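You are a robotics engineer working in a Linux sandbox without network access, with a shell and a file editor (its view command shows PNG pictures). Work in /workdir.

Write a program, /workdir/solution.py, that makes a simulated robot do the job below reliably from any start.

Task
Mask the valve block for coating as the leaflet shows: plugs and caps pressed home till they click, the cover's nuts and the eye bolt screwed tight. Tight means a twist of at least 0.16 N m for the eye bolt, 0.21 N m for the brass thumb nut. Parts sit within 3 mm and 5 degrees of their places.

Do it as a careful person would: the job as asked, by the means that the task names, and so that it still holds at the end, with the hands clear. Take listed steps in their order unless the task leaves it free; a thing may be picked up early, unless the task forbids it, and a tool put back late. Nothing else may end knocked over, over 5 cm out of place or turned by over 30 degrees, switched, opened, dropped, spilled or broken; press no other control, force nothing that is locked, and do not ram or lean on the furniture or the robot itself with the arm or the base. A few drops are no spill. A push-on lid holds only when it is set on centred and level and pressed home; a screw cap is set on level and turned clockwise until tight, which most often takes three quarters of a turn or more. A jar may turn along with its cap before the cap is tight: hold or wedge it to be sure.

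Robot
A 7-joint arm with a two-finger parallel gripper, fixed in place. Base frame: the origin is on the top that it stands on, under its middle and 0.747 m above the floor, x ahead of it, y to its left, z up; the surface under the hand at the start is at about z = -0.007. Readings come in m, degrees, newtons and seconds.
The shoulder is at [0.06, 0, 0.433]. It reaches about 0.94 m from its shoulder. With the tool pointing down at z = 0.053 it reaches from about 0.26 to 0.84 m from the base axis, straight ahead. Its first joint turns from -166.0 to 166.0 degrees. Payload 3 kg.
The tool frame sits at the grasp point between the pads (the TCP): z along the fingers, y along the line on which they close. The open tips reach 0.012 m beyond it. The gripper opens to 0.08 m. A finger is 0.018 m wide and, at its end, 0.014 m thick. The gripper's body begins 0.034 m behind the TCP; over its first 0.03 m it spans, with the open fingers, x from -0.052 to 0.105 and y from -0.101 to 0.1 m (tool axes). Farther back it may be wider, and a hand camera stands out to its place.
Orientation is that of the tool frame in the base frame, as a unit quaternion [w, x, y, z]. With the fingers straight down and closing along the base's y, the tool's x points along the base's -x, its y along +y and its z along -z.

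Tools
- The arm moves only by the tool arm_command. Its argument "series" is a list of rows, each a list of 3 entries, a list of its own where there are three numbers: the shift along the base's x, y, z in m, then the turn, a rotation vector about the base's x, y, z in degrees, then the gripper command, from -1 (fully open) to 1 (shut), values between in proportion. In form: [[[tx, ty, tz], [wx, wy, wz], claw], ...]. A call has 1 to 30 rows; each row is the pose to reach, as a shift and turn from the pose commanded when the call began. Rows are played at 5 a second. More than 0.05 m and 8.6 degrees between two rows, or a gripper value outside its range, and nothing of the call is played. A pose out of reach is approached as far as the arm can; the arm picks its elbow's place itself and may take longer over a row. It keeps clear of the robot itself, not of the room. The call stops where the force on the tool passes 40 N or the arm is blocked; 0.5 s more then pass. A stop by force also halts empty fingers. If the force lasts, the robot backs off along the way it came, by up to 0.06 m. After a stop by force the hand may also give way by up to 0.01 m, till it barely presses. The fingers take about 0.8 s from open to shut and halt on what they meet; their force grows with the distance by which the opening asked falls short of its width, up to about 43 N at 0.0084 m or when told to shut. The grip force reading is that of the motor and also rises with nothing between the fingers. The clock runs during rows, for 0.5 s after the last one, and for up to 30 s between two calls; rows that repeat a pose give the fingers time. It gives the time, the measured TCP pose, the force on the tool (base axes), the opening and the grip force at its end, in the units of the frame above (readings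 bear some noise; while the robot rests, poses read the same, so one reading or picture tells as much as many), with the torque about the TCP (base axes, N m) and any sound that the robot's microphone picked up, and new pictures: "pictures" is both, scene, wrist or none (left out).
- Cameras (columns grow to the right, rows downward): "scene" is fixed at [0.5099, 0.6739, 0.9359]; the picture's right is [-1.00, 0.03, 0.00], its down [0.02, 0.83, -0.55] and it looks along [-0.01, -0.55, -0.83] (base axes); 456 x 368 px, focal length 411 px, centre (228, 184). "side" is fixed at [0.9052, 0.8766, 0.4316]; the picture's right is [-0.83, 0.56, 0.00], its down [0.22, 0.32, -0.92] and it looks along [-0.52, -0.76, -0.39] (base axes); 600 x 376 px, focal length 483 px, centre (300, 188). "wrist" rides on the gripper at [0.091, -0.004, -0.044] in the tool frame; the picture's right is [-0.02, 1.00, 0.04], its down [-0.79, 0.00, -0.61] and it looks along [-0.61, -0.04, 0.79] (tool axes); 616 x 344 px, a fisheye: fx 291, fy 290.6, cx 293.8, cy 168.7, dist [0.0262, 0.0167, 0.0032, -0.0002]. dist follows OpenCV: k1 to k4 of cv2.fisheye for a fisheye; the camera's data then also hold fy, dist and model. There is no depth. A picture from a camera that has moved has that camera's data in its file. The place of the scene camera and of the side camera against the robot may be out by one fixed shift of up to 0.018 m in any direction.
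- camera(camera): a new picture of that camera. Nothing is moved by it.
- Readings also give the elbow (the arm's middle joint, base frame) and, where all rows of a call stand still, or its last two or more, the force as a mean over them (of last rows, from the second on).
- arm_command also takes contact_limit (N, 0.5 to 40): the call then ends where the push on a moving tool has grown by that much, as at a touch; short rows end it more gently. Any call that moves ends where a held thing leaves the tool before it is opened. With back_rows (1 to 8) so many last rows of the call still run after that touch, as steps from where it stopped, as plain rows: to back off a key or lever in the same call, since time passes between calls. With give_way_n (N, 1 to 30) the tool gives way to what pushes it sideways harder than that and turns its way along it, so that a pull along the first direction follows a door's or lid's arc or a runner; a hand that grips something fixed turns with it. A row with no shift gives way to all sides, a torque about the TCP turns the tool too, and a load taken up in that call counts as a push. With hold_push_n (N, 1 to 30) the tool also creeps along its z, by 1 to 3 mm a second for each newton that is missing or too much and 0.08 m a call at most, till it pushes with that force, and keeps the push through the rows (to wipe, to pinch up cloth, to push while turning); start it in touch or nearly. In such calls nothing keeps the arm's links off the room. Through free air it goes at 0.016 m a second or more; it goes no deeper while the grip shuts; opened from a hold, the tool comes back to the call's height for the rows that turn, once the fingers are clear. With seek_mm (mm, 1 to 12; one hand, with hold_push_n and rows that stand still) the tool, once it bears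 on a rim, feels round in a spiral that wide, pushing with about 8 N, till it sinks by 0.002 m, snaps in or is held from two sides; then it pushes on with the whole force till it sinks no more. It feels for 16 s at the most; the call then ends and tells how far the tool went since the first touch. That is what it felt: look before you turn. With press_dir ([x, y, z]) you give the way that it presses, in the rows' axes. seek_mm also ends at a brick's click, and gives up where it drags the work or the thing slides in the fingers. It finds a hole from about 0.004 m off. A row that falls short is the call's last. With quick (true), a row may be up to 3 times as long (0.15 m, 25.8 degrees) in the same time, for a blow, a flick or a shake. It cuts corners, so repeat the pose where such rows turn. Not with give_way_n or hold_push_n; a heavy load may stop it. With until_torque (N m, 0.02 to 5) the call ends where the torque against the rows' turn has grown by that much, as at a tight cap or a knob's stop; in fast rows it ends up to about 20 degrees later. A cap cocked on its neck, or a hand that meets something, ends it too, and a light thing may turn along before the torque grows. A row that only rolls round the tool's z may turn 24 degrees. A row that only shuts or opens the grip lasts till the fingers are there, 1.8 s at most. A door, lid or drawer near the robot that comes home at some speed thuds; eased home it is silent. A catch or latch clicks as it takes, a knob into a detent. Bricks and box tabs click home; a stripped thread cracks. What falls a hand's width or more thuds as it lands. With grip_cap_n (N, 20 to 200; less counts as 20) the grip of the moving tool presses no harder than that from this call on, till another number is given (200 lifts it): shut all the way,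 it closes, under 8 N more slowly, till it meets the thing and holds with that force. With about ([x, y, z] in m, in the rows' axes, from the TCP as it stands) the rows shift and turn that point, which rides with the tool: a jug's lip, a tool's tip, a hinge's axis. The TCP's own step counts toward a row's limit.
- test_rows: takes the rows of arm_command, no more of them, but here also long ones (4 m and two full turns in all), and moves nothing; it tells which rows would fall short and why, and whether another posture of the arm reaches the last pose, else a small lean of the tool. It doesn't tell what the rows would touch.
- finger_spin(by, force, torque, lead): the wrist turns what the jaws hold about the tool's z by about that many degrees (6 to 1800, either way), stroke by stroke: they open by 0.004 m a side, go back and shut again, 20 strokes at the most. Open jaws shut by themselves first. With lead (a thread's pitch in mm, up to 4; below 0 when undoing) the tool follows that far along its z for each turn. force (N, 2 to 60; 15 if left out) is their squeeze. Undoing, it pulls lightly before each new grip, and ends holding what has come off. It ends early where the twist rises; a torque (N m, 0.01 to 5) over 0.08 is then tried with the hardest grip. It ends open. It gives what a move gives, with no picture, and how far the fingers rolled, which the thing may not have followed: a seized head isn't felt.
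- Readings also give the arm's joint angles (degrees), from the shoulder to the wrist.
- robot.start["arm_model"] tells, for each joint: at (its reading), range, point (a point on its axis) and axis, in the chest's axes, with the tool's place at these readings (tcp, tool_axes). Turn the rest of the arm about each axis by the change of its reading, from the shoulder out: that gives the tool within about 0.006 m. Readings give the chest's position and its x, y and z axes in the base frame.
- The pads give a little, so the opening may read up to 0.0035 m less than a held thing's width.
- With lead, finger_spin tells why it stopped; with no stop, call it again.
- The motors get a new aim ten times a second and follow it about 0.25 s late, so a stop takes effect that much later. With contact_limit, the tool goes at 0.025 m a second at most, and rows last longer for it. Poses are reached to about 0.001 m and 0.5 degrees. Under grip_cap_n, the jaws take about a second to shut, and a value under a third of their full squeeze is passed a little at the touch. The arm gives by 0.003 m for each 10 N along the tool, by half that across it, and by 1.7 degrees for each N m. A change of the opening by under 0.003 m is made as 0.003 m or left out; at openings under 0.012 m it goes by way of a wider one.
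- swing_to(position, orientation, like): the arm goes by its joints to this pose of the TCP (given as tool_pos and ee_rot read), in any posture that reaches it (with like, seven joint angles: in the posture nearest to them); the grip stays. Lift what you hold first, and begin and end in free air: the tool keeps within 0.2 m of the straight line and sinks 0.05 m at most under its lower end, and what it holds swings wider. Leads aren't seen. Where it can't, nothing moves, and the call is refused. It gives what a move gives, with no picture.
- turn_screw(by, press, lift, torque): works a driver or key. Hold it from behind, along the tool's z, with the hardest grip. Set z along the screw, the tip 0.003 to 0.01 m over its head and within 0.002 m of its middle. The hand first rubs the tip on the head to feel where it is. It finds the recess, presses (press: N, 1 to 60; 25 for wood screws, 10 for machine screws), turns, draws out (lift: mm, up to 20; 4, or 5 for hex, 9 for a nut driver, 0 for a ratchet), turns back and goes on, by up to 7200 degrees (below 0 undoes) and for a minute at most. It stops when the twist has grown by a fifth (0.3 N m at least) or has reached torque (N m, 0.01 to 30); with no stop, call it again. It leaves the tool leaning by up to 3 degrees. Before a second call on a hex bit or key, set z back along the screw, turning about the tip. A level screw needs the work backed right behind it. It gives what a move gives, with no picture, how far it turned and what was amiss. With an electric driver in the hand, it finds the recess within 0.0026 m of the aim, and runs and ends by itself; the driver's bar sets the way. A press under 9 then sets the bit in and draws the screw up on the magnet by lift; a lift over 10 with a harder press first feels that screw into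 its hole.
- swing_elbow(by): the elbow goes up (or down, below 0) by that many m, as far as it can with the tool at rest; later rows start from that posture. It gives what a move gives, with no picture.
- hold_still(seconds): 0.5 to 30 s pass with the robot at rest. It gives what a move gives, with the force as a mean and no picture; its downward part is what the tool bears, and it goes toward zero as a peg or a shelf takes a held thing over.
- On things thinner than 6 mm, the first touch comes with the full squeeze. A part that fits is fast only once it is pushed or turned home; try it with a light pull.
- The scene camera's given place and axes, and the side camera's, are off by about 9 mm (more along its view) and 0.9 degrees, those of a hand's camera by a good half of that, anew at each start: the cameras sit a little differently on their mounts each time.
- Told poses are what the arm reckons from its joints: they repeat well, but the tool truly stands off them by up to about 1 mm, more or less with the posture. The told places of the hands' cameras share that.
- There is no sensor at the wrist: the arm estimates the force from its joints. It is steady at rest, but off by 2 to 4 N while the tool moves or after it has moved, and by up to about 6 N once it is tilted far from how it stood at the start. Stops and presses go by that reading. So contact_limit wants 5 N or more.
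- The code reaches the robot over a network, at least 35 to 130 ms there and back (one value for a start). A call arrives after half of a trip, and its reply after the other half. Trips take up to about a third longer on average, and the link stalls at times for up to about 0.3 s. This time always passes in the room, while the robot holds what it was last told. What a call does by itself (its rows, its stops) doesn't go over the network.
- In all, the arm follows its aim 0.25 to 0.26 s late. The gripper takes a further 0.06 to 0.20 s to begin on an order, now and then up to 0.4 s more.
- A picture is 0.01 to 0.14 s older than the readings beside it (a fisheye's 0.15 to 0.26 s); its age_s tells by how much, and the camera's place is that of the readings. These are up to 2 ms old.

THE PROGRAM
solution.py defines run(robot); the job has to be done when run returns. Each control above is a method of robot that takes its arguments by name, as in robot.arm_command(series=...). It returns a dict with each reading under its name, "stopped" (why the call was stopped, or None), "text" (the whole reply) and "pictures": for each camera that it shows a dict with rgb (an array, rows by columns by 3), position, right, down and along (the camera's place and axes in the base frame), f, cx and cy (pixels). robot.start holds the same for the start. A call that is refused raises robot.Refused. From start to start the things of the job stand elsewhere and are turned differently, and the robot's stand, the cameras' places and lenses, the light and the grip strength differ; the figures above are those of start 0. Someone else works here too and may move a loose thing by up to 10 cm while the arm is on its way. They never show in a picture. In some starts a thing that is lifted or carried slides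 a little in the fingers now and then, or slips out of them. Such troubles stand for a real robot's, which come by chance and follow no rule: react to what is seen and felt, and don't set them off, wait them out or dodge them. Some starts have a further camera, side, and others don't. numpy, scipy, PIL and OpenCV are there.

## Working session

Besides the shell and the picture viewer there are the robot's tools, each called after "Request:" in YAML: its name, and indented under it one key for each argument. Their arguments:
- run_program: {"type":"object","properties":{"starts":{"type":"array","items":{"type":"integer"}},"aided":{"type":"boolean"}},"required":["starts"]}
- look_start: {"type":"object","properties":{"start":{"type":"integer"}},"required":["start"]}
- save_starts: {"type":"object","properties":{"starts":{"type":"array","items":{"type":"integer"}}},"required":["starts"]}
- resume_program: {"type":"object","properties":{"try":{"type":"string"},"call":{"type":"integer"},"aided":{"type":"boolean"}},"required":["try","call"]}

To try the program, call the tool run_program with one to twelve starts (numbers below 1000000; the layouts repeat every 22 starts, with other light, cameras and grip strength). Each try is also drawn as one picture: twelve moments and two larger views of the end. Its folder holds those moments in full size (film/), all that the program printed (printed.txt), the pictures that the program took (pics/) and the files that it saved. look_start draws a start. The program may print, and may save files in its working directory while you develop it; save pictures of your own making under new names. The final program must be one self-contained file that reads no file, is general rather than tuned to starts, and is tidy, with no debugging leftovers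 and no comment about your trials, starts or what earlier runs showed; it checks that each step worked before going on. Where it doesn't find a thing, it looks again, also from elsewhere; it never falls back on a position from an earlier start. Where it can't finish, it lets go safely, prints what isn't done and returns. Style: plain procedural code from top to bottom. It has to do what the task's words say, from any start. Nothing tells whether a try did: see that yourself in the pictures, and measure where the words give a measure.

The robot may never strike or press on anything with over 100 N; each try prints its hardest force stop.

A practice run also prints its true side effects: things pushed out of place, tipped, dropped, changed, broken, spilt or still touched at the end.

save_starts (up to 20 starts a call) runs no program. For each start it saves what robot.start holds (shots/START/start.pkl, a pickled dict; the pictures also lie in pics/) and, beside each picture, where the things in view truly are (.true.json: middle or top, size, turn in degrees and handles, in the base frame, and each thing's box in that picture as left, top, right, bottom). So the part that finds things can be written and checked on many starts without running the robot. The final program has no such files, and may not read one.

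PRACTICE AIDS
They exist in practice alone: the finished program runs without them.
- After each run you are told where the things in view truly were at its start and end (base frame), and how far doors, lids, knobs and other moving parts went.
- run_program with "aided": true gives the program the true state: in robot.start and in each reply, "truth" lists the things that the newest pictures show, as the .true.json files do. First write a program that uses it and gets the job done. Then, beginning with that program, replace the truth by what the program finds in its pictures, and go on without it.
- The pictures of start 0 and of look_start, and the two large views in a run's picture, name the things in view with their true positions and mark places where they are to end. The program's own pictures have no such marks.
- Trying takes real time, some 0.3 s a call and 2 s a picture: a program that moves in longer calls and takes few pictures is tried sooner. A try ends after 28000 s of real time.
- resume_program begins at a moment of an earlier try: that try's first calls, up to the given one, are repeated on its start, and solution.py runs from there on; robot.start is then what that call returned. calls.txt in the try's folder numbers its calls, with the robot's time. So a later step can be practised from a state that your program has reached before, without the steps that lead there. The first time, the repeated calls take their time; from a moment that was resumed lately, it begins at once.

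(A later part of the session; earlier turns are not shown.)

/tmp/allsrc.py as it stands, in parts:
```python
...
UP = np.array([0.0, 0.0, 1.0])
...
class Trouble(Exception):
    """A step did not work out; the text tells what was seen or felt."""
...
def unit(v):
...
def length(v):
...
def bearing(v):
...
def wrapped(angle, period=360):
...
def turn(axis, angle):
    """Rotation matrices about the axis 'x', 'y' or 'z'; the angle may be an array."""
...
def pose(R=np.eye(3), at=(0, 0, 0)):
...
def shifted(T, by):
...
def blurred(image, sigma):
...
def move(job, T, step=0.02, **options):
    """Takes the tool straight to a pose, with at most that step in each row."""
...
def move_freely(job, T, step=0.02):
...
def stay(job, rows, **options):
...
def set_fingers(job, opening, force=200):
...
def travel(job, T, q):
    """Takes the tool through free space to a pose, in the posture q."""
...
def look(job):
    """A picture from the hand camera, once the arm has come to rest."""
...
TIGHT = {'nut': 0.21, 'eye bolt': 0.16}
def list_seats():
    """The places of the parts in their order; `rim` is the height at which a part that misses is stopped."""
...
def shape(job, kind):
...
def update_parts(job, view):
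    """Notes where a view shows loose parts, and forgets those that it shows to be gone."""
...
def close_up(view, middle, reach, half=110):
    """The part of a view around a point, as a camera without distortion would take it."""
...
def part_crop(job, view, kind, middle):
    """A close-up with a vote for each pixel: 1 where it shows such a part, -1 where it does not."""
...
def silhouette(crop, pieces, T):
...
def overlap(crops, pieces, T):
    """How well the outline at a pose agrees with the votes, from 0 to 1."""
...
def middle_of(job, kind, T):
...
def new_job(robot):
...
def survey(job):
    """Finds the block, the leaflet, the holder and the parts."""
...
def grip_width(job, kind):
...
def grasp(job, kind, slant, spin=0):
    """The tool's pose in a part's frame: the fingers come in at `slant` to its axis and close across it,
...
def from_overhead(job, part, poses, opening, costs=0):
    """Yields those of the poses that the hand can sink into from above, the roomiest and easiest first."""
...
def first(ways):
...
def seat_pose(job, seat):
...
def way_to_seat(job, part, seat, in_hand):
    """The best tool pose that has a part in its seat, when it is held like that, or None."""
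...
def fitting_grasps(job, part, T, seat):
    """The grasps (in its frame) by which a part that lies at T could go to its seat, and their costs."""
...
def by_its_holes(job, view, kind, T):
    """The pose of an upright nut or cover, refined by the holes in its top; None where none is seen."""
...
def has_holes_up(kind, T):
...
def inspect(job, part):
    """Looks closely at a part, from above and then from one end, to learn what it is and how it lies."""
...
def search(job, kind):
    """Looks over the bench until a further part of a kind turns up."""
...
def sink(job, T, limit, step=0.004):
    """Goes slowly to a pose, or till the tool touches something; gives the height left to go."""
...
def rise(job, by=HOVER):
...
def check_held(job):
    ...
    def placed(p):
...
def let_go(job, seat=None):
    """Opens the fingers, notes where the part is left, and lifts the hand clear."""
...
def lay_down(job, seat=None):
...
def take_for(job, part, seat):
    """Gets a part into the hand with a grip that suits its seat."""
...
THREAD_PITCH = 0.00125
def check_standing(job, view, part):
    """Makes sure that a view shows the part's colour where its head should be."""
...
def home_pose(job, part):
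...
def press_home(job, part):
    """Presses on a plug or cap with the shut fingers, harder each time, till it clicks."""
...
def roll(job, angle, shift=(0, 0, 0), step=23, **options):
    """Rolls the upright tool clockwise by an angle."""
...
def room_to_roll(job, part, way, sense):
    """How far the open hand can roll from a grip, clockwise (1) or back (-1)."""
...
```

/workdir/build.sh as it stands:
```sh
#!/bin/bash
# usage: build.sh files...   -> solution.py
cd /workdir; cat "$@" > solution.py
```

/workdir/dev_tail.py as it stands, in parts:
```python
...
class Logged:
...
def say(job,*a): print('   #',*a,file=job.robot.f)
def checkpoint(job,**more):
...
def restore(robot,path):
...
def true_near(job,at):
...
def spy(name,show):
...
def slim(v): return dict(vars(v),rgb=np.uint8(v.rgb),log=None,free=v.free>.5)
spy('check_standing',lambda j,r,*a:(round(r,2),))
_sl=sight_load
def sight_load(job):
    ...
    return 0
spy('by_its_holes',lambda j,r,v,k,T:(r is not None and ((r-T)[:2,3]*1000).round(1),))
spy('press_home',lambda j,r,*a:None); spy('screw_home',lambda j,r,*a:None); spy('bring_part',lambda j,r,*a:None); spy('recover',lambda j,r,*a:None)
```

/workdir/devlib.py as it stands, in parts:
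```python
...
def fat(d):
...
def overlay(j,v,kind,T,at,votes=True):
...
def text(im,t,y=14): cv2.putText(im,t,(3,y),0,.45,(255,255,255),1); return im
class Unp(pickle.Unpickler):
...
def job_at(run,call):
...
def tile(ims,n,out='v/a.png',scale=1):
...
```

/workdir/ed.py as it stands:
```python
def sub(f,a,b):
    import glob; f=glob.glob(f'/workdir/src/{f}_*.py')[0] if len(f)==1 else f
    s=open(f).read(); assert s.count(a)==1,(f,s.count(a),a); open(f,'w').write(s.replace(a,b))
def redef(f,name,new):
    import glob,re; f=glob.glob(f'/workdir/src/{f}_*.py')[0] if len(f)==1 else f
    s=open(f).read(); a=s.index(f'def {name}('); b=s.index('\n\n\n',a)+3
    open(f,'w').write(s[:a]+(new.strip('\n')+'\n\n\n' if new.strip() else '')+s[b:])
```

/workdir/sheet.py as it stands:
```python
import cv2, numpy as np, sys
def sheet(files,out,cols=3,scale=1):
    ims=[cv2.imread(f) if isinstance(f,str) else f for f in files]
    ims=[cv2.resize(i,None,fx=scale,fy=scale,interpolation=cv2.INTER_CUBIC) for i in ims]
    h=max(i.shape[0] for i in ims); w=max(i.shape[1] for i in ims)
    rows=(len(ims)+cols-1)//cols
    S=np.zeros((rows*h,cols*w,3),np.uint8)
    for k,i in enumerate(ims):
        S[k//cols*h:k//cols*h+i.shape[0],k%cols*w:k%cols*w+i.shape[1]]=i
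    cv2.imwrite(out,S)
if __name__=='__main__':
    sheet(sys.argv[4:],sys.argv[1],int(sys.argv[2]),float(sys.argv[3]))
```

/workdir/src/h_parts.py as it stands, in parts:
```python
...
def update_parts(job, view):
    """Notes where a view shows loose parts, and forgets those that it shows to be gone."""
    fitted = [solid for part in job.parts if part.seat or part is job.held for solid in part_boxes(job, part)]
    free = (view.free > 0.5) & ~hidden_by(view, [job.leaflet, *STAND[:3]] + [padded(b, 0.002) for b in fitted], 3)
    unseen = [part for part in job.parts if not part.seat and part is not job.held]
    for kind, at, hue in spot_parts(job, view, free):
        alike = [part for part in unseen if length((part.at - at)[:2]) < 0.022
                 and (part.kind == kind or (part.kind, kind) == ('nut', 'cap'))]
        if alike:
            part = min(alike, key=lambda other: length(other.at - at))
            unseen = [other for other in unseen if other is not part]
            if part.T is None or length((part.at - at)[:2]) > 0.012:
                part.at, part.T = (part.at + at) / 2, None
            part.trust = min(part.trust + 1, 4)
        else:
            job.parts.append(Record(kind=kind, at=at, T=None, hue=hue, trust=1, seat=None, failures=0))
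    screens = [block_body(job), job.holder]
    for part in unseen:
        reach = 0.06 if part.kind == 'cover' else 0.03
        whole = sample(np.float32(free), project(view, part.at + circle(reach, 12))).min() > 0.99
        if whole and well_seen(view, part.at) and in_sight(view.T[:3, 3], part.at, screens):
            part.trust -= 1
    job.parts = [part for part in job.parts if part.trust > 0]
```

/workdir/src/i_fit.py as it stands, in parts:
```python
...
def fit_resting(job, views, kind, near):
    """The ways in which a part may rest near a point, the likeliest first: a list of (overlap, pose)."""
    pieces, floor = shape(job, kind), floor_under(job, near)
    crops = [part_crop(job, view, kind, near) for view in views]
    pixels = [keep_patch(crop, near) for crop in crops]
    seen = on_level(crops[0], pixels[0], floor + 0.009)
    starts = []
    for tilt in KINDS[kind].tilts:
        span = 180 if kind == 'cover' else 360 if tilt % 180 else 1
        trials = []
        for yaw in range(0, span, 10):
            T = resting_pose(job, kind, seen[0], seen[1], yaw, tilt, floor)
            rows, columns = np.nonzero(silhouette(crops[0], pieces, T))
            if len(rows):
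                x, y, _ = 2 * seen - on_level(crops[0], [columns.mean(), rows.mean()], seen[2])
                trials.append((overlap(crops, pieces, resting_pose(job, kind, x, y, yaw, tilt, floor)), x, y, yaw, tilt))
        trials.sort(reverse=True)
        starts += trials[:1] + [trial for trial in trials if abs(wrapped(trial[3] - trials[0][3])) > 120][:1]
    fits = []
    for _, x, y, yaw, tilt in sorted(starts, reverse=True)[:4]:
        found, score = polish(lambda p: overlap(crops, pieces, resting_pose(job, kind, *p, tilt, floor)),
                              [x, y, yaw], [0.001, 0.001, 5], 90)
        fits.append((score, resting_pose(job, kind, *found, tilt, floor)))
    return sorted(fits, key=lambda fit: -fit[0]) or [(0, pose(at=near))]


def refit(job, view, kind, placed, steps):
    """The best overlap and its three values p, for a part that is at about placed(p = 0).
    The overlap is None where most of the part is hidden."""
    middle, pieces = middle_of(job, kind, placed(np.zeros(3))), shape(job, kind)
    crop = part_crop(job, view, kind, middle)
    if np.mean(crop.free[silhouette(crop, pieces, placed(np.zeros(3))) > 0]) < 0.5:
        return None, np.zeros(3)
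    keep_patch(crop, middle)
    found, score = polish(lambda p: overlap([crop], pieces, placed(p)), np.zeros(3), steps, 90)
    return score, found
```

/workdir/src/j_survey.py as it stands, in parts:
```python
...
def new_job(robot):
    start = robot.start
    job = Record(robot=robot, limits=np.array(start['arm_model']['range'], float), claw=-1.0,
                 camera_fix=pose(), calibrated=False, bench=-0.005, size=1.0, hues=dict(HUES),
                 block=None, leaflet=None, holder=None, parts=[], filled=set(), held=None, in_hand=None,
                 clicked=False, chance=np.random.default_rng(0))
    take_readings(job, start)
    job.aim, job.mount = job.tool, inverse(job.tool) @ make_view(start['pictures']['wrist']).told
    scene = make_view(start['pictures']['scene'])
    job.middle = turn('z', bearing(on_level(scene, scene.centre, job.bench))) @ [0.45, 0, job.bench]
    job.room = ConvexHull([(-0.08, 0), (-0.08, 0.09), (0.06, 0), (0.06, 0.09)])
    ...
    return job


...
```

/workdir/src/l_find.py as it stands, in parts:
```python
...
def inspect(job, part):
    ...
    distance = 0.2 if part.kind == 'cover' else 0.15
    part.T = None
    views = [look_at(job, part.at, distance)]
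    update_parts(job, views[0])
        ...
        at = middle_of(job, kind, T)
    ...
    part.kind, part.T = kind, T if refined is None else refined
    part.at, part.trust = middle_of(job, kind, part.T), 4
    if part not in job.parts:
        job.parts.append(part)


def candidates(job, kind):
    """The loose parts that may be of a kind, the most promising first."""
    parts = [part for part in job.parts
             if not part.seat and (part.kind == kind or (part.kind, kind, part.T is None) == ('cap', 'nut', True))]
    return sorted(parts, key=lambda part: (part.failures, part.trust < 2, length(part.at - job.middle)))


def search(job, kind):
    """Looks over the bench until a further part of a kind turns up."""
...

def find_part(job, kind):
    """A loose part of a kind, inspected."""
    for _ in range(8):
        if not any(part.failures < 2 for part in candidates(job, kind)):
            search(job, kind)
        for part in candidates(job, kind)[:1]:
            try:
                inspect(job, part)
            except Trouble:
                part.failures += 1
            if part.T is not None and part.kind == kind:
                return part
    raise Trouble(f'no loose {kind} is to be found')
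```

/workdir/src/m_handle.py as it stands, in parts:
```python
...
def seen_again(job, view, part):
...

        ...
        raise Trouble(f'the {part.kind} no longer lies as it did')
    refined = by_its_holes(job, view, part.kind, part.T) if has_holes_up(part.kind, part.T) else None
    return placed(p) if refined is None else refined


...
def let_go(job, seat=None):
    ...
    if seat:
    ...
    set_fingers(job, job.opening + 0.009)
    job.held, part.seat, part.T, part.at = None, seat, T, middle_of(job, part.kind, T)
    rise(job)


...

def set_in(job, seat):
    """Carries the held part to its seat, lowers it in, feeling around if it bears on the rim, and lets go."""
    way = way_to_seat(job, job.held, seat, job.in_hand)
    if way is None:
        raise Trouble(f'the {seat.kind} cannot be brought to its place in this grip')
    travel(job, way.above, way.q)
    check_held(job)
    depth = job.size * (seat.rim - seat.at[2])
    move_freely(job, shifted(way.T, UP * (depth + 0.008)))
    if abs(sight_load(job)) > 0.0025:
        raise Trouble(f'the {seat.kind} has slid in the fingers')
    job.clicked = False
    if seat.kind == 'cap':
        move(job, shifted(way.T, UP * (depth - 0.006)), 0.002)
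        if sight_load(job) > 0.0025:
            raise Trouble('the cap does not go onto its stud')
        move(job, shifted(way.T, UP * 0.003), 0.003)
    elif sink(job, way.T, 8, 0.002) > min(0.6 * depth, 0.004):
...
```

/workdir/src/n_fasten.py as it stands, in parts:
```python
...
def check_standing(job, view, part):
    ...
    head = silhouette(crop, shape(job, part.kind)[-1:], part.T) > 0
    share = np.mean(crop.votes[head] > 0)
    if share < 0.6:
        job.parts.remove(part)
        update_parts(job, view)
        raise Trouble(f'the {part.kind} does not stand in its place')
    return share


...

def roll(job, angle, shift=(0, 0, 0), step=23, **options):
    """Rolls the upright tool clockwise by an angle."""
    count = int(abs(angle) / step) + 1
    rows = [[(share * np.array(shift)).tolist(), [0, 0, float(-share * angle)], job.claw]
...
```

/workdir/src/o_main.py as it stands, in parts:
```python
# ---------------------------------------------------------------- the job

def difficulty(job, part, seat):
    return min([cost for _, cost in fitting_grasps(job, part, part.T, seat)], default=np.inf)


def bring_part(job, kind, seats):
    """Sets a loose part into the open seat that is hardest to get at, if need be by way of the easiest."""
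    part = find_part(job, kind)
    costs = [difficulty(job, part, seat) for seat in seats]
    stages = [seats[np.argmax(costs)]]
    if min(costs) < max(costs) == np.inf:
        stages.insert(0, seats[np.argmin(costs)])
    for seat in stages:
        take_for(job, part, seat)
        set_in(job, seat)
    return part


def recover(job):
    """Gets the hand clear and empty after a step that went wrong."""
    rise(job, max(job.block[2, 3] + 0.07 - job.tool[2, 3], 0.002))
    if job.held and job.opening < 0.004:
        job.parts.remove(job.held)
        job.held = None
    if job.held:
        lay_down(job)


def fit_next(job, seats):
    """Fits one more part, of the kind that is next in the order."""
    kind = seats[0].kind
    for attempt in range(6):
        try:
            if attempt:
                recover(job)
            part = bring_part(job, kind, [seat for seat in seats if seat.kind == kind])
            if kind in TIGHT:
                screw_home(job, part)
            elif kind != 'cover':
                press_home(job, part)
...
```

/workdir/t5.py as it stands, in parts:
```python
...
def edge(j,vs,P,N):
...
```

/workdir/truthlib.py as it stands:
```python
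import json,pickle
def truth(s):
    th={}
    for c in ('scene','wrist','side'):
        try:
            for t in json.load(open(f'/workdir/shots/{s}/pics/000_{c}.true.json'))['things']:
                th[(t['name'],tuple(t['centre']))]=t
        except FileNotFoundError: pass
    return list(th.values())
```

View /workdir/v/a.png

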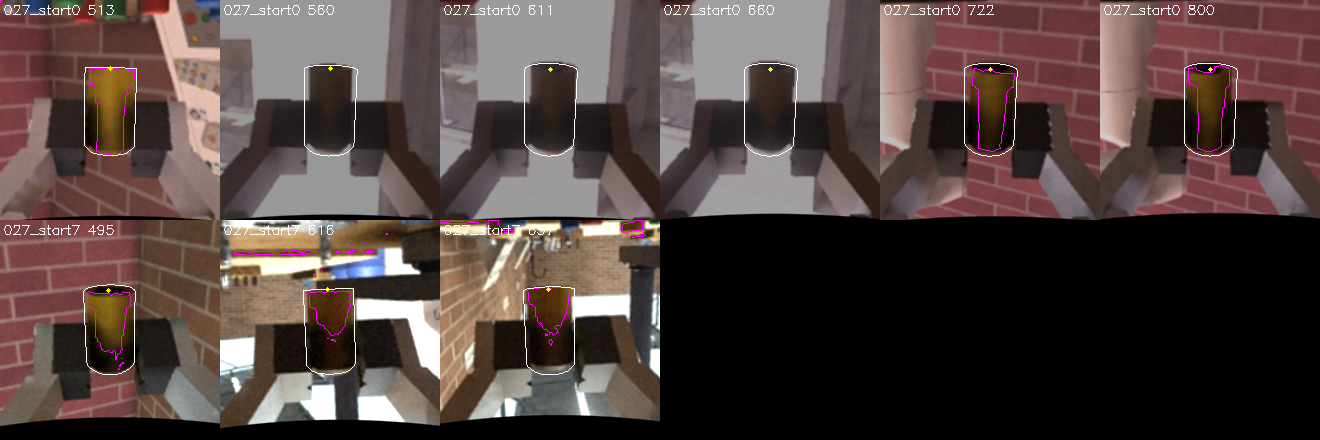

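View /workdir/v/b.png

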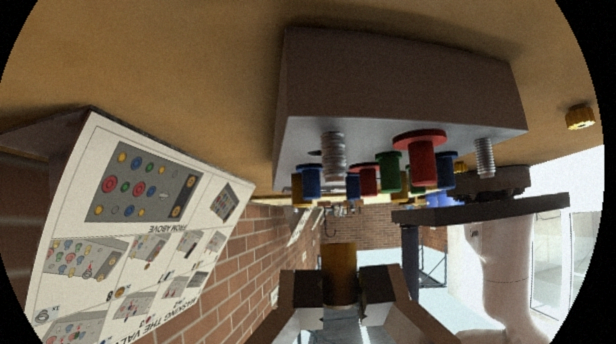

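```bash
cd /workdir && cat > t12.py <<'EOF'
from devlib import *
def outline_match(crop, slopes, mask):
    my, mx = np.gradient(blurred(np.float32(mask), 1))
    rim = (np.hypot(mx, my) > 0.2) & crop.free
    normal = unit(np.c_[mx[rim], my[rim]])
    gy, gx = slopes
    across = length(gx[rim] * normal[:, :1] + gy[rim] * normal[:, 1:])
    along = length(gx[rim] * normal[:, 1:] - gy[rim] * normal[:, :1])
    return np.sum(across**2 / (across**2 + 3 * along**2 + 0.03**2)) / (len(across) + 10)
ims=[]
for f in sorted(glob.glob(sys.argv[1])):
    run=f.split('/')[1]; n=int(f.split('_')[-1][:-4])
    v,kind,tool,inh,op,t=Unp(open(f,'rb')).load(); v=fat(v)
    j=job_at('027_'+run.split('_')[1],n)
    T=tool@inh; mid=middle_of(j,kind,T)
    crop=part_crop(j,v,kind,mid); slopes=np.gradient(blurred(crop.log,1.5),axis=(0,1))
    up=unit(np.cross(mid-v.T[:3,3],tool[:3,1])); up*=np.sign(up[2])
    S=np.arange(-16,17)*.0005
    t0=time.time()
    sc=np.array([outline_match(crop,slopes,silhouette(crop,shape(j,kind),shifted(T,up*s))) for s in S])
    b=sc.argmax(); far=sc[np.abs(S-S[b])>.002].max()
    away=max(outline_match(crop,slopes,silhouette(crop,shape(j,kind),shifted(T,up*s+tool[:3,1]*y))) for s in S for y in(-.021,.021))
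    print(run,n,kind,'slide',round(S[b]*1000,1),'true',t and ((t['centre']-mid)@up*1000).round(1),'score',sc[b].round(2),'next',far.round(2),'away',round(away,2))
    ims.append(text(overlay(j,v,kind,shifted(T,up*S[b]),mid,False),f'{run} {n}'))
tile(ims[:28],7,scale=.8)
EOF
python3 t12.py 'runs/*/load_*.pkl'
```

```text
027_start0 135 red slide -1.0 true -0.9 score 0.79 next 0.38 away 0.35
027_start0 199 blue slide 0.0 true 0.5 score 0.82 next 0.48 away 0.32
027_start0 259 blue slide -0.5 true -0.7 score 0.87 next 0.43 away 0.37
027_start0 319 blue slide -0.5 true 0.0 score 0.86 next 0.44 away 0.1
027_start0 368 green slide 0.0 true 0.2 score 0.78 next 0.49 away 0.37
027_start0 427 green slide -0.5 true -0.1 score 0.8 next 0.47 away 0.29
027_start0 513 cap slide 0.0 true -0.5 score 0.64 next 0.46 away 0.37
027_start0 560 cap slide -0.5 true -0.9 score 0.57 next 0.19 away 0.15
027_start0 611 cap slide -1.0 true -1.0 score 0.71 next 0.25 away 0.2
027_start0 660 cap slide -1.0 true -1.1 score 0.73 next 0.26 away 0.18
027_start0 722 cap slide -0.5 true -0.9 score 0.75 next 0.52 away 0.32
027_start0 800 cap slide -0.5 true 0.1 score 0.65 next 0.4 away 0.33
027_start0 86 red slide -0.5 true 0.1 score 0.88 next 0.5 away 0.21
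027_start7 138 red slide -0.5 true -0.4 score 0.85 next 0.41 away 0.2
027_start7 200 blue slide 0.0 true 0.6 score 0.87 next 0.41 away 0.28
027_start7 258 blue slide -0.5 true -0.1 score 0.84 next 0.42 away 0.27
027_start7 314 blue slide 0.0 true 0.3 score 0.89 next 0.42 away 0.27
027_start7 374 green slide 0.5 true 1.0 score 0.84 next 0.48 away 0.41
027_start7 432 green slide 0.0 true -0.3 score 0.83 next 0.38 away 0.21
027_start7 495 cap slide 0.0 true 0.1 score 0.77 next 0.53 away 0.41
027_start7 616 cap slide 0.5 true 0.4 score 0.6 next 0.54 away 0.63
027_start7 657 cap slide -0.5 true -1.4 score 0.65 next 0.42 away 0.59
027_start7 81 red slide -2.0 true -1.7 score 0.85 next 0.49 away 0.31
035_start0 56 cover slide -1.0 true -1.9 score 0.85 next 0.7 away 0.26
036_start0 186 nut slide -1.0 true 0.1 score 0.66 next 0.37 away 0.35
036_start0 277 eye bolt slide -2.5 true -0.0 score 0.82 next 0.56 away 0.09
036_start0 56 cover slide 2.0 true -0.6 score 0.85 next 0.83 away 0.28
036_start0 91 nut slide 0.0 true 0.5 score 0.63 next 0.36 away 0.43
```

View /workdir/v/a.png

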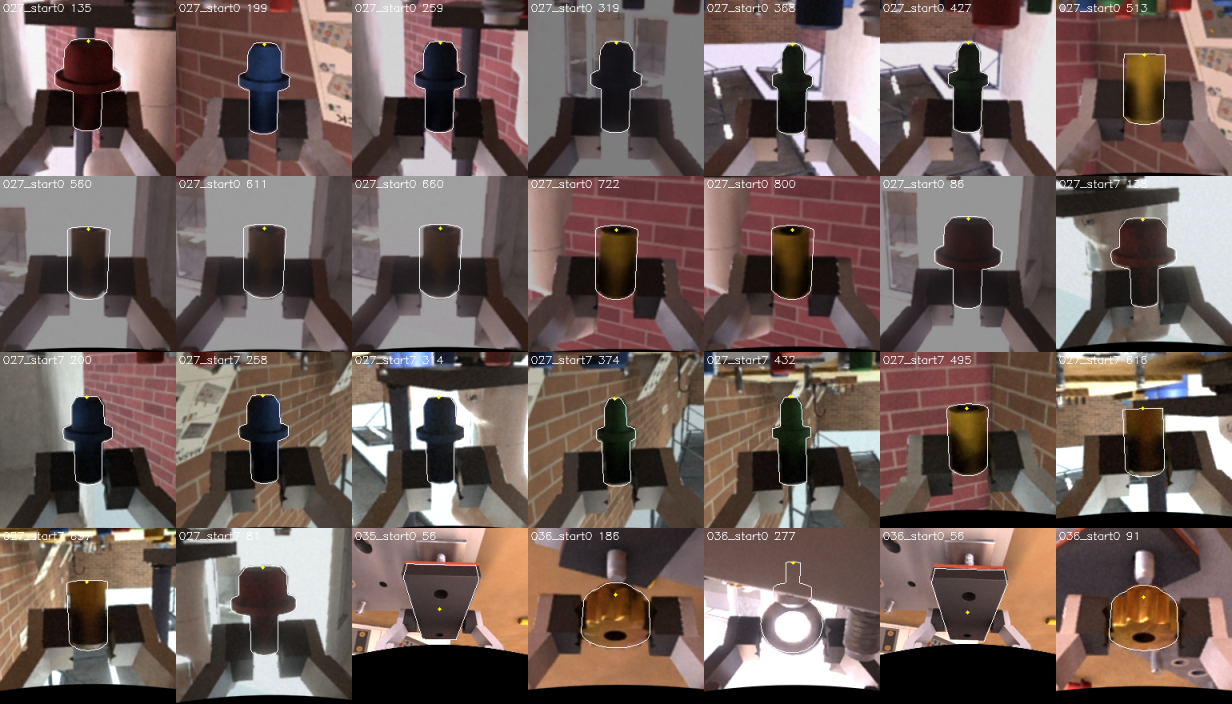

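```bash
cd /workdir && cat > e_.py <<'EOF'
from ed import *
sub('i','def refit(','''def outline_match(crop, mask):
    """The share of a mask's outline along which a close-up shows an edge."""
    my, mx = np.gradient(blurred(np.float32(mask), 1))
    rim = (np.hypot(mx, my) > 0.2) & crop.free
    nx, ny = unit(np.c_[mx[rim], my[rim]]).T[..., None]
    gy, gx = (slope[rim] for slope in np.gradient(blurred(crop.log, 1.5), axis=(0, 1)))
    across, along = length(gx * nx + gy * ny) ** 2, length(gx * ny - gy * nx) ** 2
    return np.sum(across / (across + 3 * along + 0.03 ** 2)) / (len(across) + 10)


def refit(''')
sub('i','''    return sorted(fits, key=lambda fit: -fit[0]) or [(0, pose(at=near))]''','''    for seat in job.seats:
        T = seat_pose(job, seat)
        if seat.kind == kind and length((T[:3, 3] - near)[:2]) < 0.015:
            showing = [np.maximum(piece, [-1, -1, job.block[2, 3] - T[2, 3]]) for piece in pieces]
            fits.append((overlap(crops, showing, T) + 0.04, T))
    return fits or [(0, pose(at=near))]''')
sub('i','"""The ways in which a part may rest near a point, the likeliest first: a list of (overlap, pose)."""','"""The ways in which a part may rest near a point, or stand in an open seat: a list of (overlap, pose)."""')
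sub('l','''    part.at, part.trust = middle_of(job, kind, part.T), 4
''','''    part.at, part.trust = middle_of(job, kind, part.T), 4
    part.seat = first(seat for seat in job.seats if np.allclose(seat_pose(job, seat), T))
''')
redef('l','find_part','''
def find_part(job, kind):
    """A part of a kind that stands in an open seat, or else a loose one, inspected."""
    searches = 0
    while True:
        if not any(part.failures < 2 + searches for part in candidates(job, kind)):
            if searches == 3:
                raise Trouble(f'no {kind} is to be found that can be fitted')
            searches += 1
            search(job, kind)
            continue
        part = candidates(job, kind)[0]
        try:
            inspect(job, part)
        except Trouble:
            part.failures += 1
        if part.T is not None and part.kind == kind:
            return part
''')
redef('l','candidates','''
def candidates(job, kind):
    """The parts not yet fitted that may be of a kind, the most promising first."""
    parts = [part for part in job.parts if part.seat in job.seats + [None]
             and (part.kind == kind or (part.kind, kind, part.T is None) == ('cap', 'nut', True))]
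    return sorted(parts, key=lambda part: (part.failures // 2, not part.seat, part.failures, part.trust < 2,
                                           length(part.at - job.middle)))
''')
sub('j','parts=[], filled=set(), held=None, in_hand=None,\n                 clicked=False,','parts=[], seats=list_seats(), filled=set(),\n                 held=None, in_hand=None, clicked=False,')
sub('m',"refined = by_its_holes(job, view, part.kind, part.T) if has_holes_up(part.kind, part.T) else None\n    return placed(p) if refined is None else refined",
"refined = by_its_holes(job, view, part.kind, part.T) if part.kind == 'cover' else None\n    return placed(p) if refined is None else refined")
redef('m','sight_load','''
def cap_slide(job):
    """How far the held cap has slid up in the fingers, by its outline in the hand camera's picture."""
    view, T = look(job), job.tool @ job.in_hand
    crop = close_up(view, middle_of(job, 'cap', T), 0.033)
    slides = np.linspace(-0.008, 0.008, 33)
    matches = [outline_match(crop, silhouette(crop, shape(job, 'cap'), shifted(T, UP * by))) for by in slides]
    if max(matches) < 0.35:
        raise Trouble('the cap is not to be seen between the fingers')
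    return slides[np.argmax(matches)]


def slip_over_stud(job, T, depth):
    """Lowers a cap over its stud. Its grip is too light to feel a miss, which shows as a slide instead."""
    slide = cap_slide(job)
    if abs(slide) > 0.003:
        raise Trouble('the cap has slid in the fingers')
    move(job, shifted(T, UP * (depth - 0.006 - slide)), 0.002)
    if abs(cap_slide(job) - slide) > 0.0025:
        raise Trouble('the cap does not go onto its stud')
    move(job, shifted(T, UP * 0.003), 0.003)


def feel_into_seat(job, T, depth):
    """Lowers the held part into its seat, and feels around for it if the part bears on the rim."""
    enough = min(0.6 * depth, 0.004)
    if sink(job, T, 8, 0.002) > enough:
        stay(job, 5, hold_push_n=8, seek_mm=4, press_dir=[0, 0, -1])
        if sink(job, shifted(job.aim, UP * (T - job.aim)[2, 3]), 8, 0.002) > enough:
            raise Trouble(f'the {job.held.kind} does not go into its place')
''')
redef('m','set_in','''
def set_in(job, seat):
    """Carries the held part to its seat, lowers it in and lets go."""
    way = way_to_seat(job, job.held, seat, job.in_hand)
    if way is None:
        raise Trouble(f'the {seat.kind} cannot be brought to its place in this grip')
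    travel(job, way.above, way.q)
    check_held(job)
    depth = job.size * (seat.rim - seat.at[2])
    move_freely(job, shifted(way.T, UP * (depth + 0.008)))
    job.clicked = False
    if seat.kind == 'cap':
        slip_over_stud(job, way.T, depth)
    else:
        feel_into_seat(job, way.T, depth)
    let_go(job, seat)
''')
redef('n','screw_home','''
def stroke(job, part, angle, opening):
    """Grips a part, turns it clockwise and lets go. Gives the angle rolled, and the twist that was left
    at its end: the torque reading drifts while the arm moves, so only its drop on letting go counts."""
    start, lead = job.q[6], -UP * THREAD_PITCH * angle / 360
    if part.kind == 'nut':
        set_fingers(job, 0)
        options = {}
    else:
        set_fingers(job, 0, 20)
        options = dict(until_torque=0.35, step=6 if part.twists else 23)
    if job.opening < 0.004:
        raise Trouble(f'the {part.kind} is not between the fingers')
    roll(job, angle, lead, **options)
    held = job.twist
    set_fingers(job, opening)
    return job.q[6] - start, held - job.twist


def screw_home(job, part):
    """Screws a nut or the eye bolt down, stroke by stroke, till two strokes have found it tight."""
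    is_nut, home = part.kind == 'nut', home_pose(job, part)
    spins = range(0, 360, 20) if is_nut else (90, 270)
    grips = [shifted(home @ grasp(job, part.kind, 0, spin), UP * (0.002 if is_nut else 0.015)) for spin in spins]
    ways = list(from_overhead(job, part, grips, grip_width(job, part.kind) + 0.009))[:6]
    for way in ways:
        way.ahead, way.back = room_to_roll(job, part, way, 1), room_to_roll(job, part, way, -1)
    way = max(ways, key=lambda other: min(other.ahead + other.back, 200) - other.cost, default=None)
    if way is None or way.ahead + way.back < (40 if is_nut else 90):
        raise Trouble(f'the hand has no room to turn the {part.kind}')
    sweep = way.ahead + way.back if is_nut else min((way.ahead + way.back) // 90 * 90, 180)
    travel(job, way.above, way.q)
    set_fingers(job, way.opening)
    if is_nut:
        check_standing(job, look(job), part)
    if sink(job, way.T, 9) > 0.002:
        raise Trouble(f'the hand met something on its way down to the {part.kind}')
    room = way.ahead
    while np.count_nonzero(np.array(part.twists) >= TIGHT[part.kind]) < 2:
        if part.turned > 11 * 360 or len(part.twists) > 12:
            raise Trouble(f'the {part.kind} does not come tight')
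        if room < 35:
            roll(job, -sweep, way.T[:3, 3] - job.aim[:3, 3])
            room += sweep
        angle, twist = stroke(job, part, min(room, 80 if part.twists else 360), way.opening)
        room, part.turned = room - angle, part.turned + angle
        part.twists = part.twists + [twist] if twist > 0.07 else []
    rise(job)
    if part.turned < 4 * 360:
        raise Trouble(f'the {part.kind} binds before it is down')
''')
sub('n','''    share = np.mean(crop.votes[head] > 0)
    if share < 0.6:
        job.parts.remove(part)
        update_parts(job, view)
        raise Trouble(f'the {part.kind} does not stand in its place')
    return share
''','''    if np.mean(crop.votes[head] > 0) < 0.6:
        raise Trouble(f'the {part.kind} is not seen to stand in its place')
''')
sub('m','''    job.held, part.seat, part.T, part.at = None, seat, T, middle_of(job, part.kind, T)
''','''    job.held, part.seat, part.T, part.at = None, seat, T, middle_of(job, part.kind, T)
    part.turned, part.twists = 0, []
''')
sub('h','trust=1, seat=None, failures=0))','trust=1, seat=None, failures=0,\n                                    turned=0, twists=[]))')
sub('l','''    part.T = None
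    views''','''    part.T = part.seat = None
    views''')
open('src/o_main.py','w').write('''# ---------------------------------------------------------------- the job

def difficulty(job, part, seat):
    return min([cost for _, cost in fitting_grasps(job, part, part.T, seat)], default=np.inf)


def bring_to_seat(job, part):
    """Sets a part into the open seat that is hardest to get at, if need be by way of the easiest."""
    seats = [seat for seat in job.seats if seat.kind == part.kind]
    costs = [difficulty(job, part, seat) for seat in seats]
    stages = [seats[np.argmax(costs)]]
    if min(costs) < max(costs) == np.inf:
        stages.insert(0, seats[np.argmin(costs)])
    for seat in stages:
        take_for(job, part, seat)
        set_in(job, seat)


def fasten(job, part):
    if part.kind in TIGHT:
        screw_home(job, part)
    elif part.kind != 'cover':
        press_home(job, part)
    part.T = home_pose(job, part)
    job.filled.add(part.seat.hole)
    job.seats.remove(part.seat)


def free_the_hand(job):
    """Gets the hand clear and empty after a step that went wrong."""
    for _ in range(3):
        try:
            rise(job, max(job.block[2, 3] + 0.07 - job.tool[2, 3], 0.002))
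            if job.held and job.opening < 0.004:
                job.parts.remove(job.held)
                job.held = None
            if job.held:
                lay_down(job)
            return
        except Trouble as trouble:
            print(f'While freeing the hand: {trouble}.')
    raise Trouble('the hand cannot be freed')


def fit_next(job):
    """Fits one more part, of the kind that is next in the order."""
    kind = job.seats[0].kind
    for _ in range(10):
        part = find_part(job, kind)
        try:
            if not part.seat or part.failures > 1:
                bring_to_seat(job, part)
            return fasten(job, part)
        except Trouble as trouble:
            print(f'Trying again, since {trouble}.')
            free_the_hand(job)
    raise Trouble(f'no try with a {kind} has worked')


def run(robot):
    job = new_job(robot)
    try:
        survey(job)
        while job.seats:
            fit_next(job)
    except Trouble as trouble:
        print(f'Stopped, since {trouble}. Not fitted: {", ".join(seat.kind for seat in job.seats)}.')
    rise(job, 0.08)
''')
EOF
python3 e_.py; grep -n "failures" src/*.py
```

```text
src/h_parts.py:138:            job.parts.append(Record(kind=kind, at=at, T=None, hue=hue, trust=1, seat=None, failures=0,
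src/l_find.py:73:    return sorted(parts, key=lambda part: (part.failures // 2, not part.seat, part.failures, part.trust < 2,
src/l_find.py:97:        if not any(part.failures < 2 + searches for part in candidates(job, kind)):
src/l_find.py:107:            part.failures += 1
src/o_main.py:51:            if not part.seat or part.failures > 1:
```

```bash
cd /workdir && cat > e_.py <<'EOF'
from ed import *
sub('h','trust=1, seat=None, failures=0,\n                                    turned=0, twists=[]))','trust=1, seat=None,\n                                    misses=0, failures=0, turned=0))')
sub('l','''(part.failures // 2, not part.seat, part.failures, part.trust < 2,
                                           length(part.at - job.middle)))''','''(part.misses // 2, not part.seat, part.misses + part.failures,
                                           part.trust < 2, length(part.at - job.middle)))''')
sub('l','part.failures < 2 + searches','part.misses < 2 + searches')
sub('l','part.failures += 1','part.misses += 1')
sub('l','part.at, part.trust = middle_of(job, kind, part.T), 4','part.at, part.trust, part.misses = middle_of(job, kind, part.T), 4, 0')
sub('m','    part.turned, part.twists = 0, []\n','')
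sub('o','''            if not part.seat or part.failures > 1:
''','''            if not part.seat or (part.failures > 1 and not part.turned):
''')
sub('o','''        set_in(job, seat)
''','''        set_in(job, seat)
    part.failures = part.turned = 0
''')
sub('o','''            free_the_hand(job)
''','''            part.failures += 1
            free_the_hand(job)
''')
sub('n','def stroke(job, part, angle, opening):','def stroke(job, part, angle, opening, slowly):')
sub('n','6 if part.twists else 23','6 if slowly else 23')
sub('n','''    room = way.ahead
    while np.count_nonzero(np.array(part.twists) >= TIGHT[part.kind]) < 2:
        if part.turned > 11 * 360 or len(part.twists) > 12:''','''    room, twists = way.ahead, []
    while sum(twist >= TIGHT[part.kind] for twist in twists) < 2:
        if part.turned > 11 * 360:''')
sub('n','min(room, 80 if part.twists else 360), way.opening)','min(room, 80) if twists else room, way.opening, bool(twists))')
sub('n','part.twists = part.twists + [twist] if','twists = twists + [twist] if')
EOF
python3 e_.py
python3 - <<'EOF'
s=open('/workdir/dev_tail.py').read()
a=s.index("spy('check_standing'"); 
s=s[:a]+'''spy('by_its_holes',lambda j,r,v,k,T:(r is not None and ((r-T)[:2,3]*1000).round(1),))
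for n in ('press_home','screw_home','bring_to_seat','free_the_hand','check_standing','find_part'): spy(n,lambda j,r,*a:None)
spy('stroke',lambda j,r,p,*a:(round(r[0]),round(r[1],2),round(p.turned)) if r[1]>.05 else None)
def truth_of(job,at):
    T=job.robot.last.get('truth') or []
    T=T['things'] if isinstance(T,dict) else T
    T=[t for t in T if t['size'][0]<.11]
    return min(T,key=lambda t:length(np.array(t['centre'])-at)) if T else None
def load_err(job):
    e=middle_of(job,job.held.kind,job.tool@job.in_hand); t=truth_of(job,e)
    return ('err',((t['centre']-e)@turn('z',bearing(job.tool[:,0]))*1000).round(1),t['tilt']) if t else ()
spy('cap_slide',lambda j,r:(round(r*1000,1),*load_err(j),j.opening,j.squeeze,'call',j.robot.n))
_fn=fit_next
def fit_next(job):
    checkpoint(job); say(job,'=====',job.seats[0].kind,job.robot.n,job.robot.last and job.robot.last['time_s'])
    _fn(job)
_nj=new_job
def new_job(robot): return _nj(Logged(robot))
'''
open('/workdir/dev_tail.py','w').write(s)
EOF
cat > m3.py <<'EOF'
def run(robot):
    job,m=restore(robot,'036_start0/ck_350.pkl'); part,way=m['part'],m['way']
    true_near(job,part.at)
    roll(job,-180)
    for f,tq in ((20,.35),(20,.35),(20,.5),(200,.5),(200,.65),(200,.8),(200,1.0)):
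        a=set_fingers(job,0,f)
        b=roll(job,35,step=6,until_torque=tq)
        c=set_fingers(job,way.opening)
        say(job,f,tq,a['wrist_torque'][2],b['wrist_torque'][2],c['wrist_torque'][2],b['stopped'],b['opening'],b['gripper_force'],b.get('heard'),job.q[6]); t=true_near(job,part.at)
        roll(job,wrapped(bearing(job.tool[:,0])-t['yaw'],180))
EOF
./build.sh src/*.py dev_tail.py m3.py
```

```text
(no output)
```

Request:
resume_program:
  try: "036_start0"
  call: 350
  aided: true

```text
start 0: the program ran to its end; ended at 566 s after 37 calls; force stops 0; side effects: the hand isn't clear of mk eye; picture: runs/038_start0/film.png
truly, at the start (base frame, m): flange cover middle [0.372, 0.278, -0.001], turned -148.0 degrees; red masking plug middle [0.263, 0.058, 0.006], turned -105.0 degrees; red masking plug middle [0.301, 0.184, 0.006], turned -90.0 degrees; blue masking plug middle [0.396, -0.001, 0.002], turned -71.0 degrees; blue masking plug middle [0.535, -0.034, 0.002], turned 147.0 degrees; blue masking plug middle [0.257, -0.032, 0.002], turned 137.0 degrees; green masking plug middle [0.401, -0.2, 0.001], turned -160.0 degrees; green masking plug middle [0.237, -0.189, 0.0], turned -33.0 degrees; yellow stud cap middle [0.352, -0.276, 0.001], turned -134.0 degrees; yellow stud cap middle [0.814, 0.333, 0.001], turned 55.0 degrees; yellow stud cap middle [0.497, 0.243, 0.001], turned 54.0 degrees; yellow stud cap middle [0.478, 0.362, 0.001], turned 35.0 degrees; brass thumb nut middle [0.381, 0.076, 0.002], turned 30.0 degrees; brass thumb nut middle [0.197, -0.25, 0.002], turned 51.0 degrees; eye bolt middle [0.473, -0.091, 0.001], turned 8.0 degrees; valve block middle [0.551, 0.147, 0.027], turned -120.0 degrees
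truly, at the end (base frame, m): flange cover middle [0.598, 0.23, 0.043], turned -120.0 degrees; red masking plug middle [0.263, 0.058, 0.006], turned -105.0 degrees; red masking plug middle [0.301, 0.184, 0.006], turned -90.0 degrees; blue masking plug middle [0.396, -0.001, 0.002], turned -71.0 degrees; blue masking plug middle [0.535, -0.034, 0.002], turned 147.0 degrees; blue masking plug middle [0.257, -0.032, 0.002], turned 137.0 degrees; green masking plug middle [0.237, -0.189, 0.0], turned -33.0 degrees; yellow stud cap middle [0.814, 0.333, 0.001], turned 55.0 degrees; yellow stud cap middle [0.497, 0.243, 0.001], turned 54.0 degrees; yellow stud cap middle [0.478, 0.362, 0.001], turned 35.0 degrees; brass thumb nut middle [0.629, 0.213, 0.058], turned 84.0 degrees; brass thumb nut middle [0.569, 0.247, 0.058], turned -115.0 degrees; eye bolt middle [0.568, 0.17, 0.045], turned -14.0 degrees; valve block middle [0.551, 0.147, 0.027], turned -120.0 degrees; leaflet middle [0.751, -0.063, 0.119], turned -136.0 degrees; plug holder middle [0.328, -0.096, 0.004], turned -127.0 degrees
```

```bash
cd /workdir && grep '#' runs/038_start0/log.txt | cut -c1-170
```

```text
   # TRUE eye bolt [0.568, 0.17, 0.045] tilt 0 yaw -14.0 blk [-29.4   3.4  13.6]
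   # 20 0.35 0.3 0.29 -0.05 stopped in row 2: the torque grew by the amount asked; the commanded pose is now the measured one 0.0079 15.7 None -149.3
   # TRUE eye bolt [0.568, 0.17, 0.045] tilt 0 yaw -14.0 blk [-29.4   3.4  13.6]
   # 20 0.35 -0.01 0.39 0.12 stopped in row 2: the torque grew by the amount asked; the commanded pose is now the measured one 0.0073 17.9 None -150.7
   # TRUE eye bolt [0.568, 0.17, 0.045] tilt 0 yaw -14.0 blk [-29.4   3.4  13.6]
   # 20 0.5 0.11 0.44 0.15 stopped in row 2: the torque grew by the amount asked; the commanded pose is now the measured one 0.0073 16.7 None -149.6
   # TRUE eye bolt [0.568, 0.17, 0.045] tilt 0 yaw -14.0 blk [-29.4   3.4  13.6]
   # 200 0.5 0.03 0.32 0.04 stopped in row 2: the torque grew by the amount asked; the commanded pose is now the measured one 0.007 42.8 None -149.7
   # TRUE eye bolt [0.568, 0.17, 0.045] tilt 0 yaw -14.0 blk [-29.4   3.4  13.6]
   # 200 0.65 0.05 0.49 -0.07 stopped in row 3: the torque grew by the amount asked; the commanded pose is now the measured one 0.0072 43.0 None -148.2
   # TRUE eye bolt [0.568, 0.17, 0.045] tilt 0 yaw -14.0 blk [-29.4   3.4  13.6]
   # 200 0.8 0.03 0.65 -0.09 stopped in row 3: the torque grew by the amount asked; the commanded pose is now the measured one 0.0079 43.4 None -144.8
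   # TRUE eye bolt [0.568, 0.17, 0.045] tilt 0 yaw -14.0 blk [-29.4   3.4  13.6]
   # 200 1.0 -0.06 0.8 0.13 stopped in row 5: the torque grew by the amount asked; the commanded pose is now the measured one 0.0123 43.1 None -130.8
   # TRUE eye bolt [0.568, 0.17, 0.045] tilt 0 yaw -14.0 blk [-29.4   3.4  13.6]
```

```bash
cd /workdir && cat > e_.py <<'EOF'
from ed import *
redef('n','stroke','''
def stroke(job, part, angle, opening):
    """Grips a part, turns it clockwise and lets go. Gives the angle rolled, and the twist that was left
    at its end: the torque reading drifts while the arm moves, so only its drop on letting go counts."""
    start = job.q[6]
    set_fingers(job, 0, 200 if part.kind == 'nut' else 20)
    if job.opening < 0.004:
        raise Trouble(f'the {part.kind} is not between the fingers')
    roll(job, angle, -UP * THREAD_PITCH * angle / 360, until_torque=0.6 if part.kind == 'nut' else 0.35)
    held = job.twist
    set_fingers(job, opening)
    return job.q[6] - start, held - job.twist
''')
sub('n',', bool(twists))',')')
sub('n','step=23, ','')
sub('n','abs(angle) / step','abs(angle) / 23')
sub('n','if part.turned > 11 * 360:','if part.turned > 11 * 360 or len(twists) > 12:')
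EOF
python3 e_.py; ./build.sh src/*.py dev_tail.py; python3 -c "import solution"
```

```text
(no output)
```

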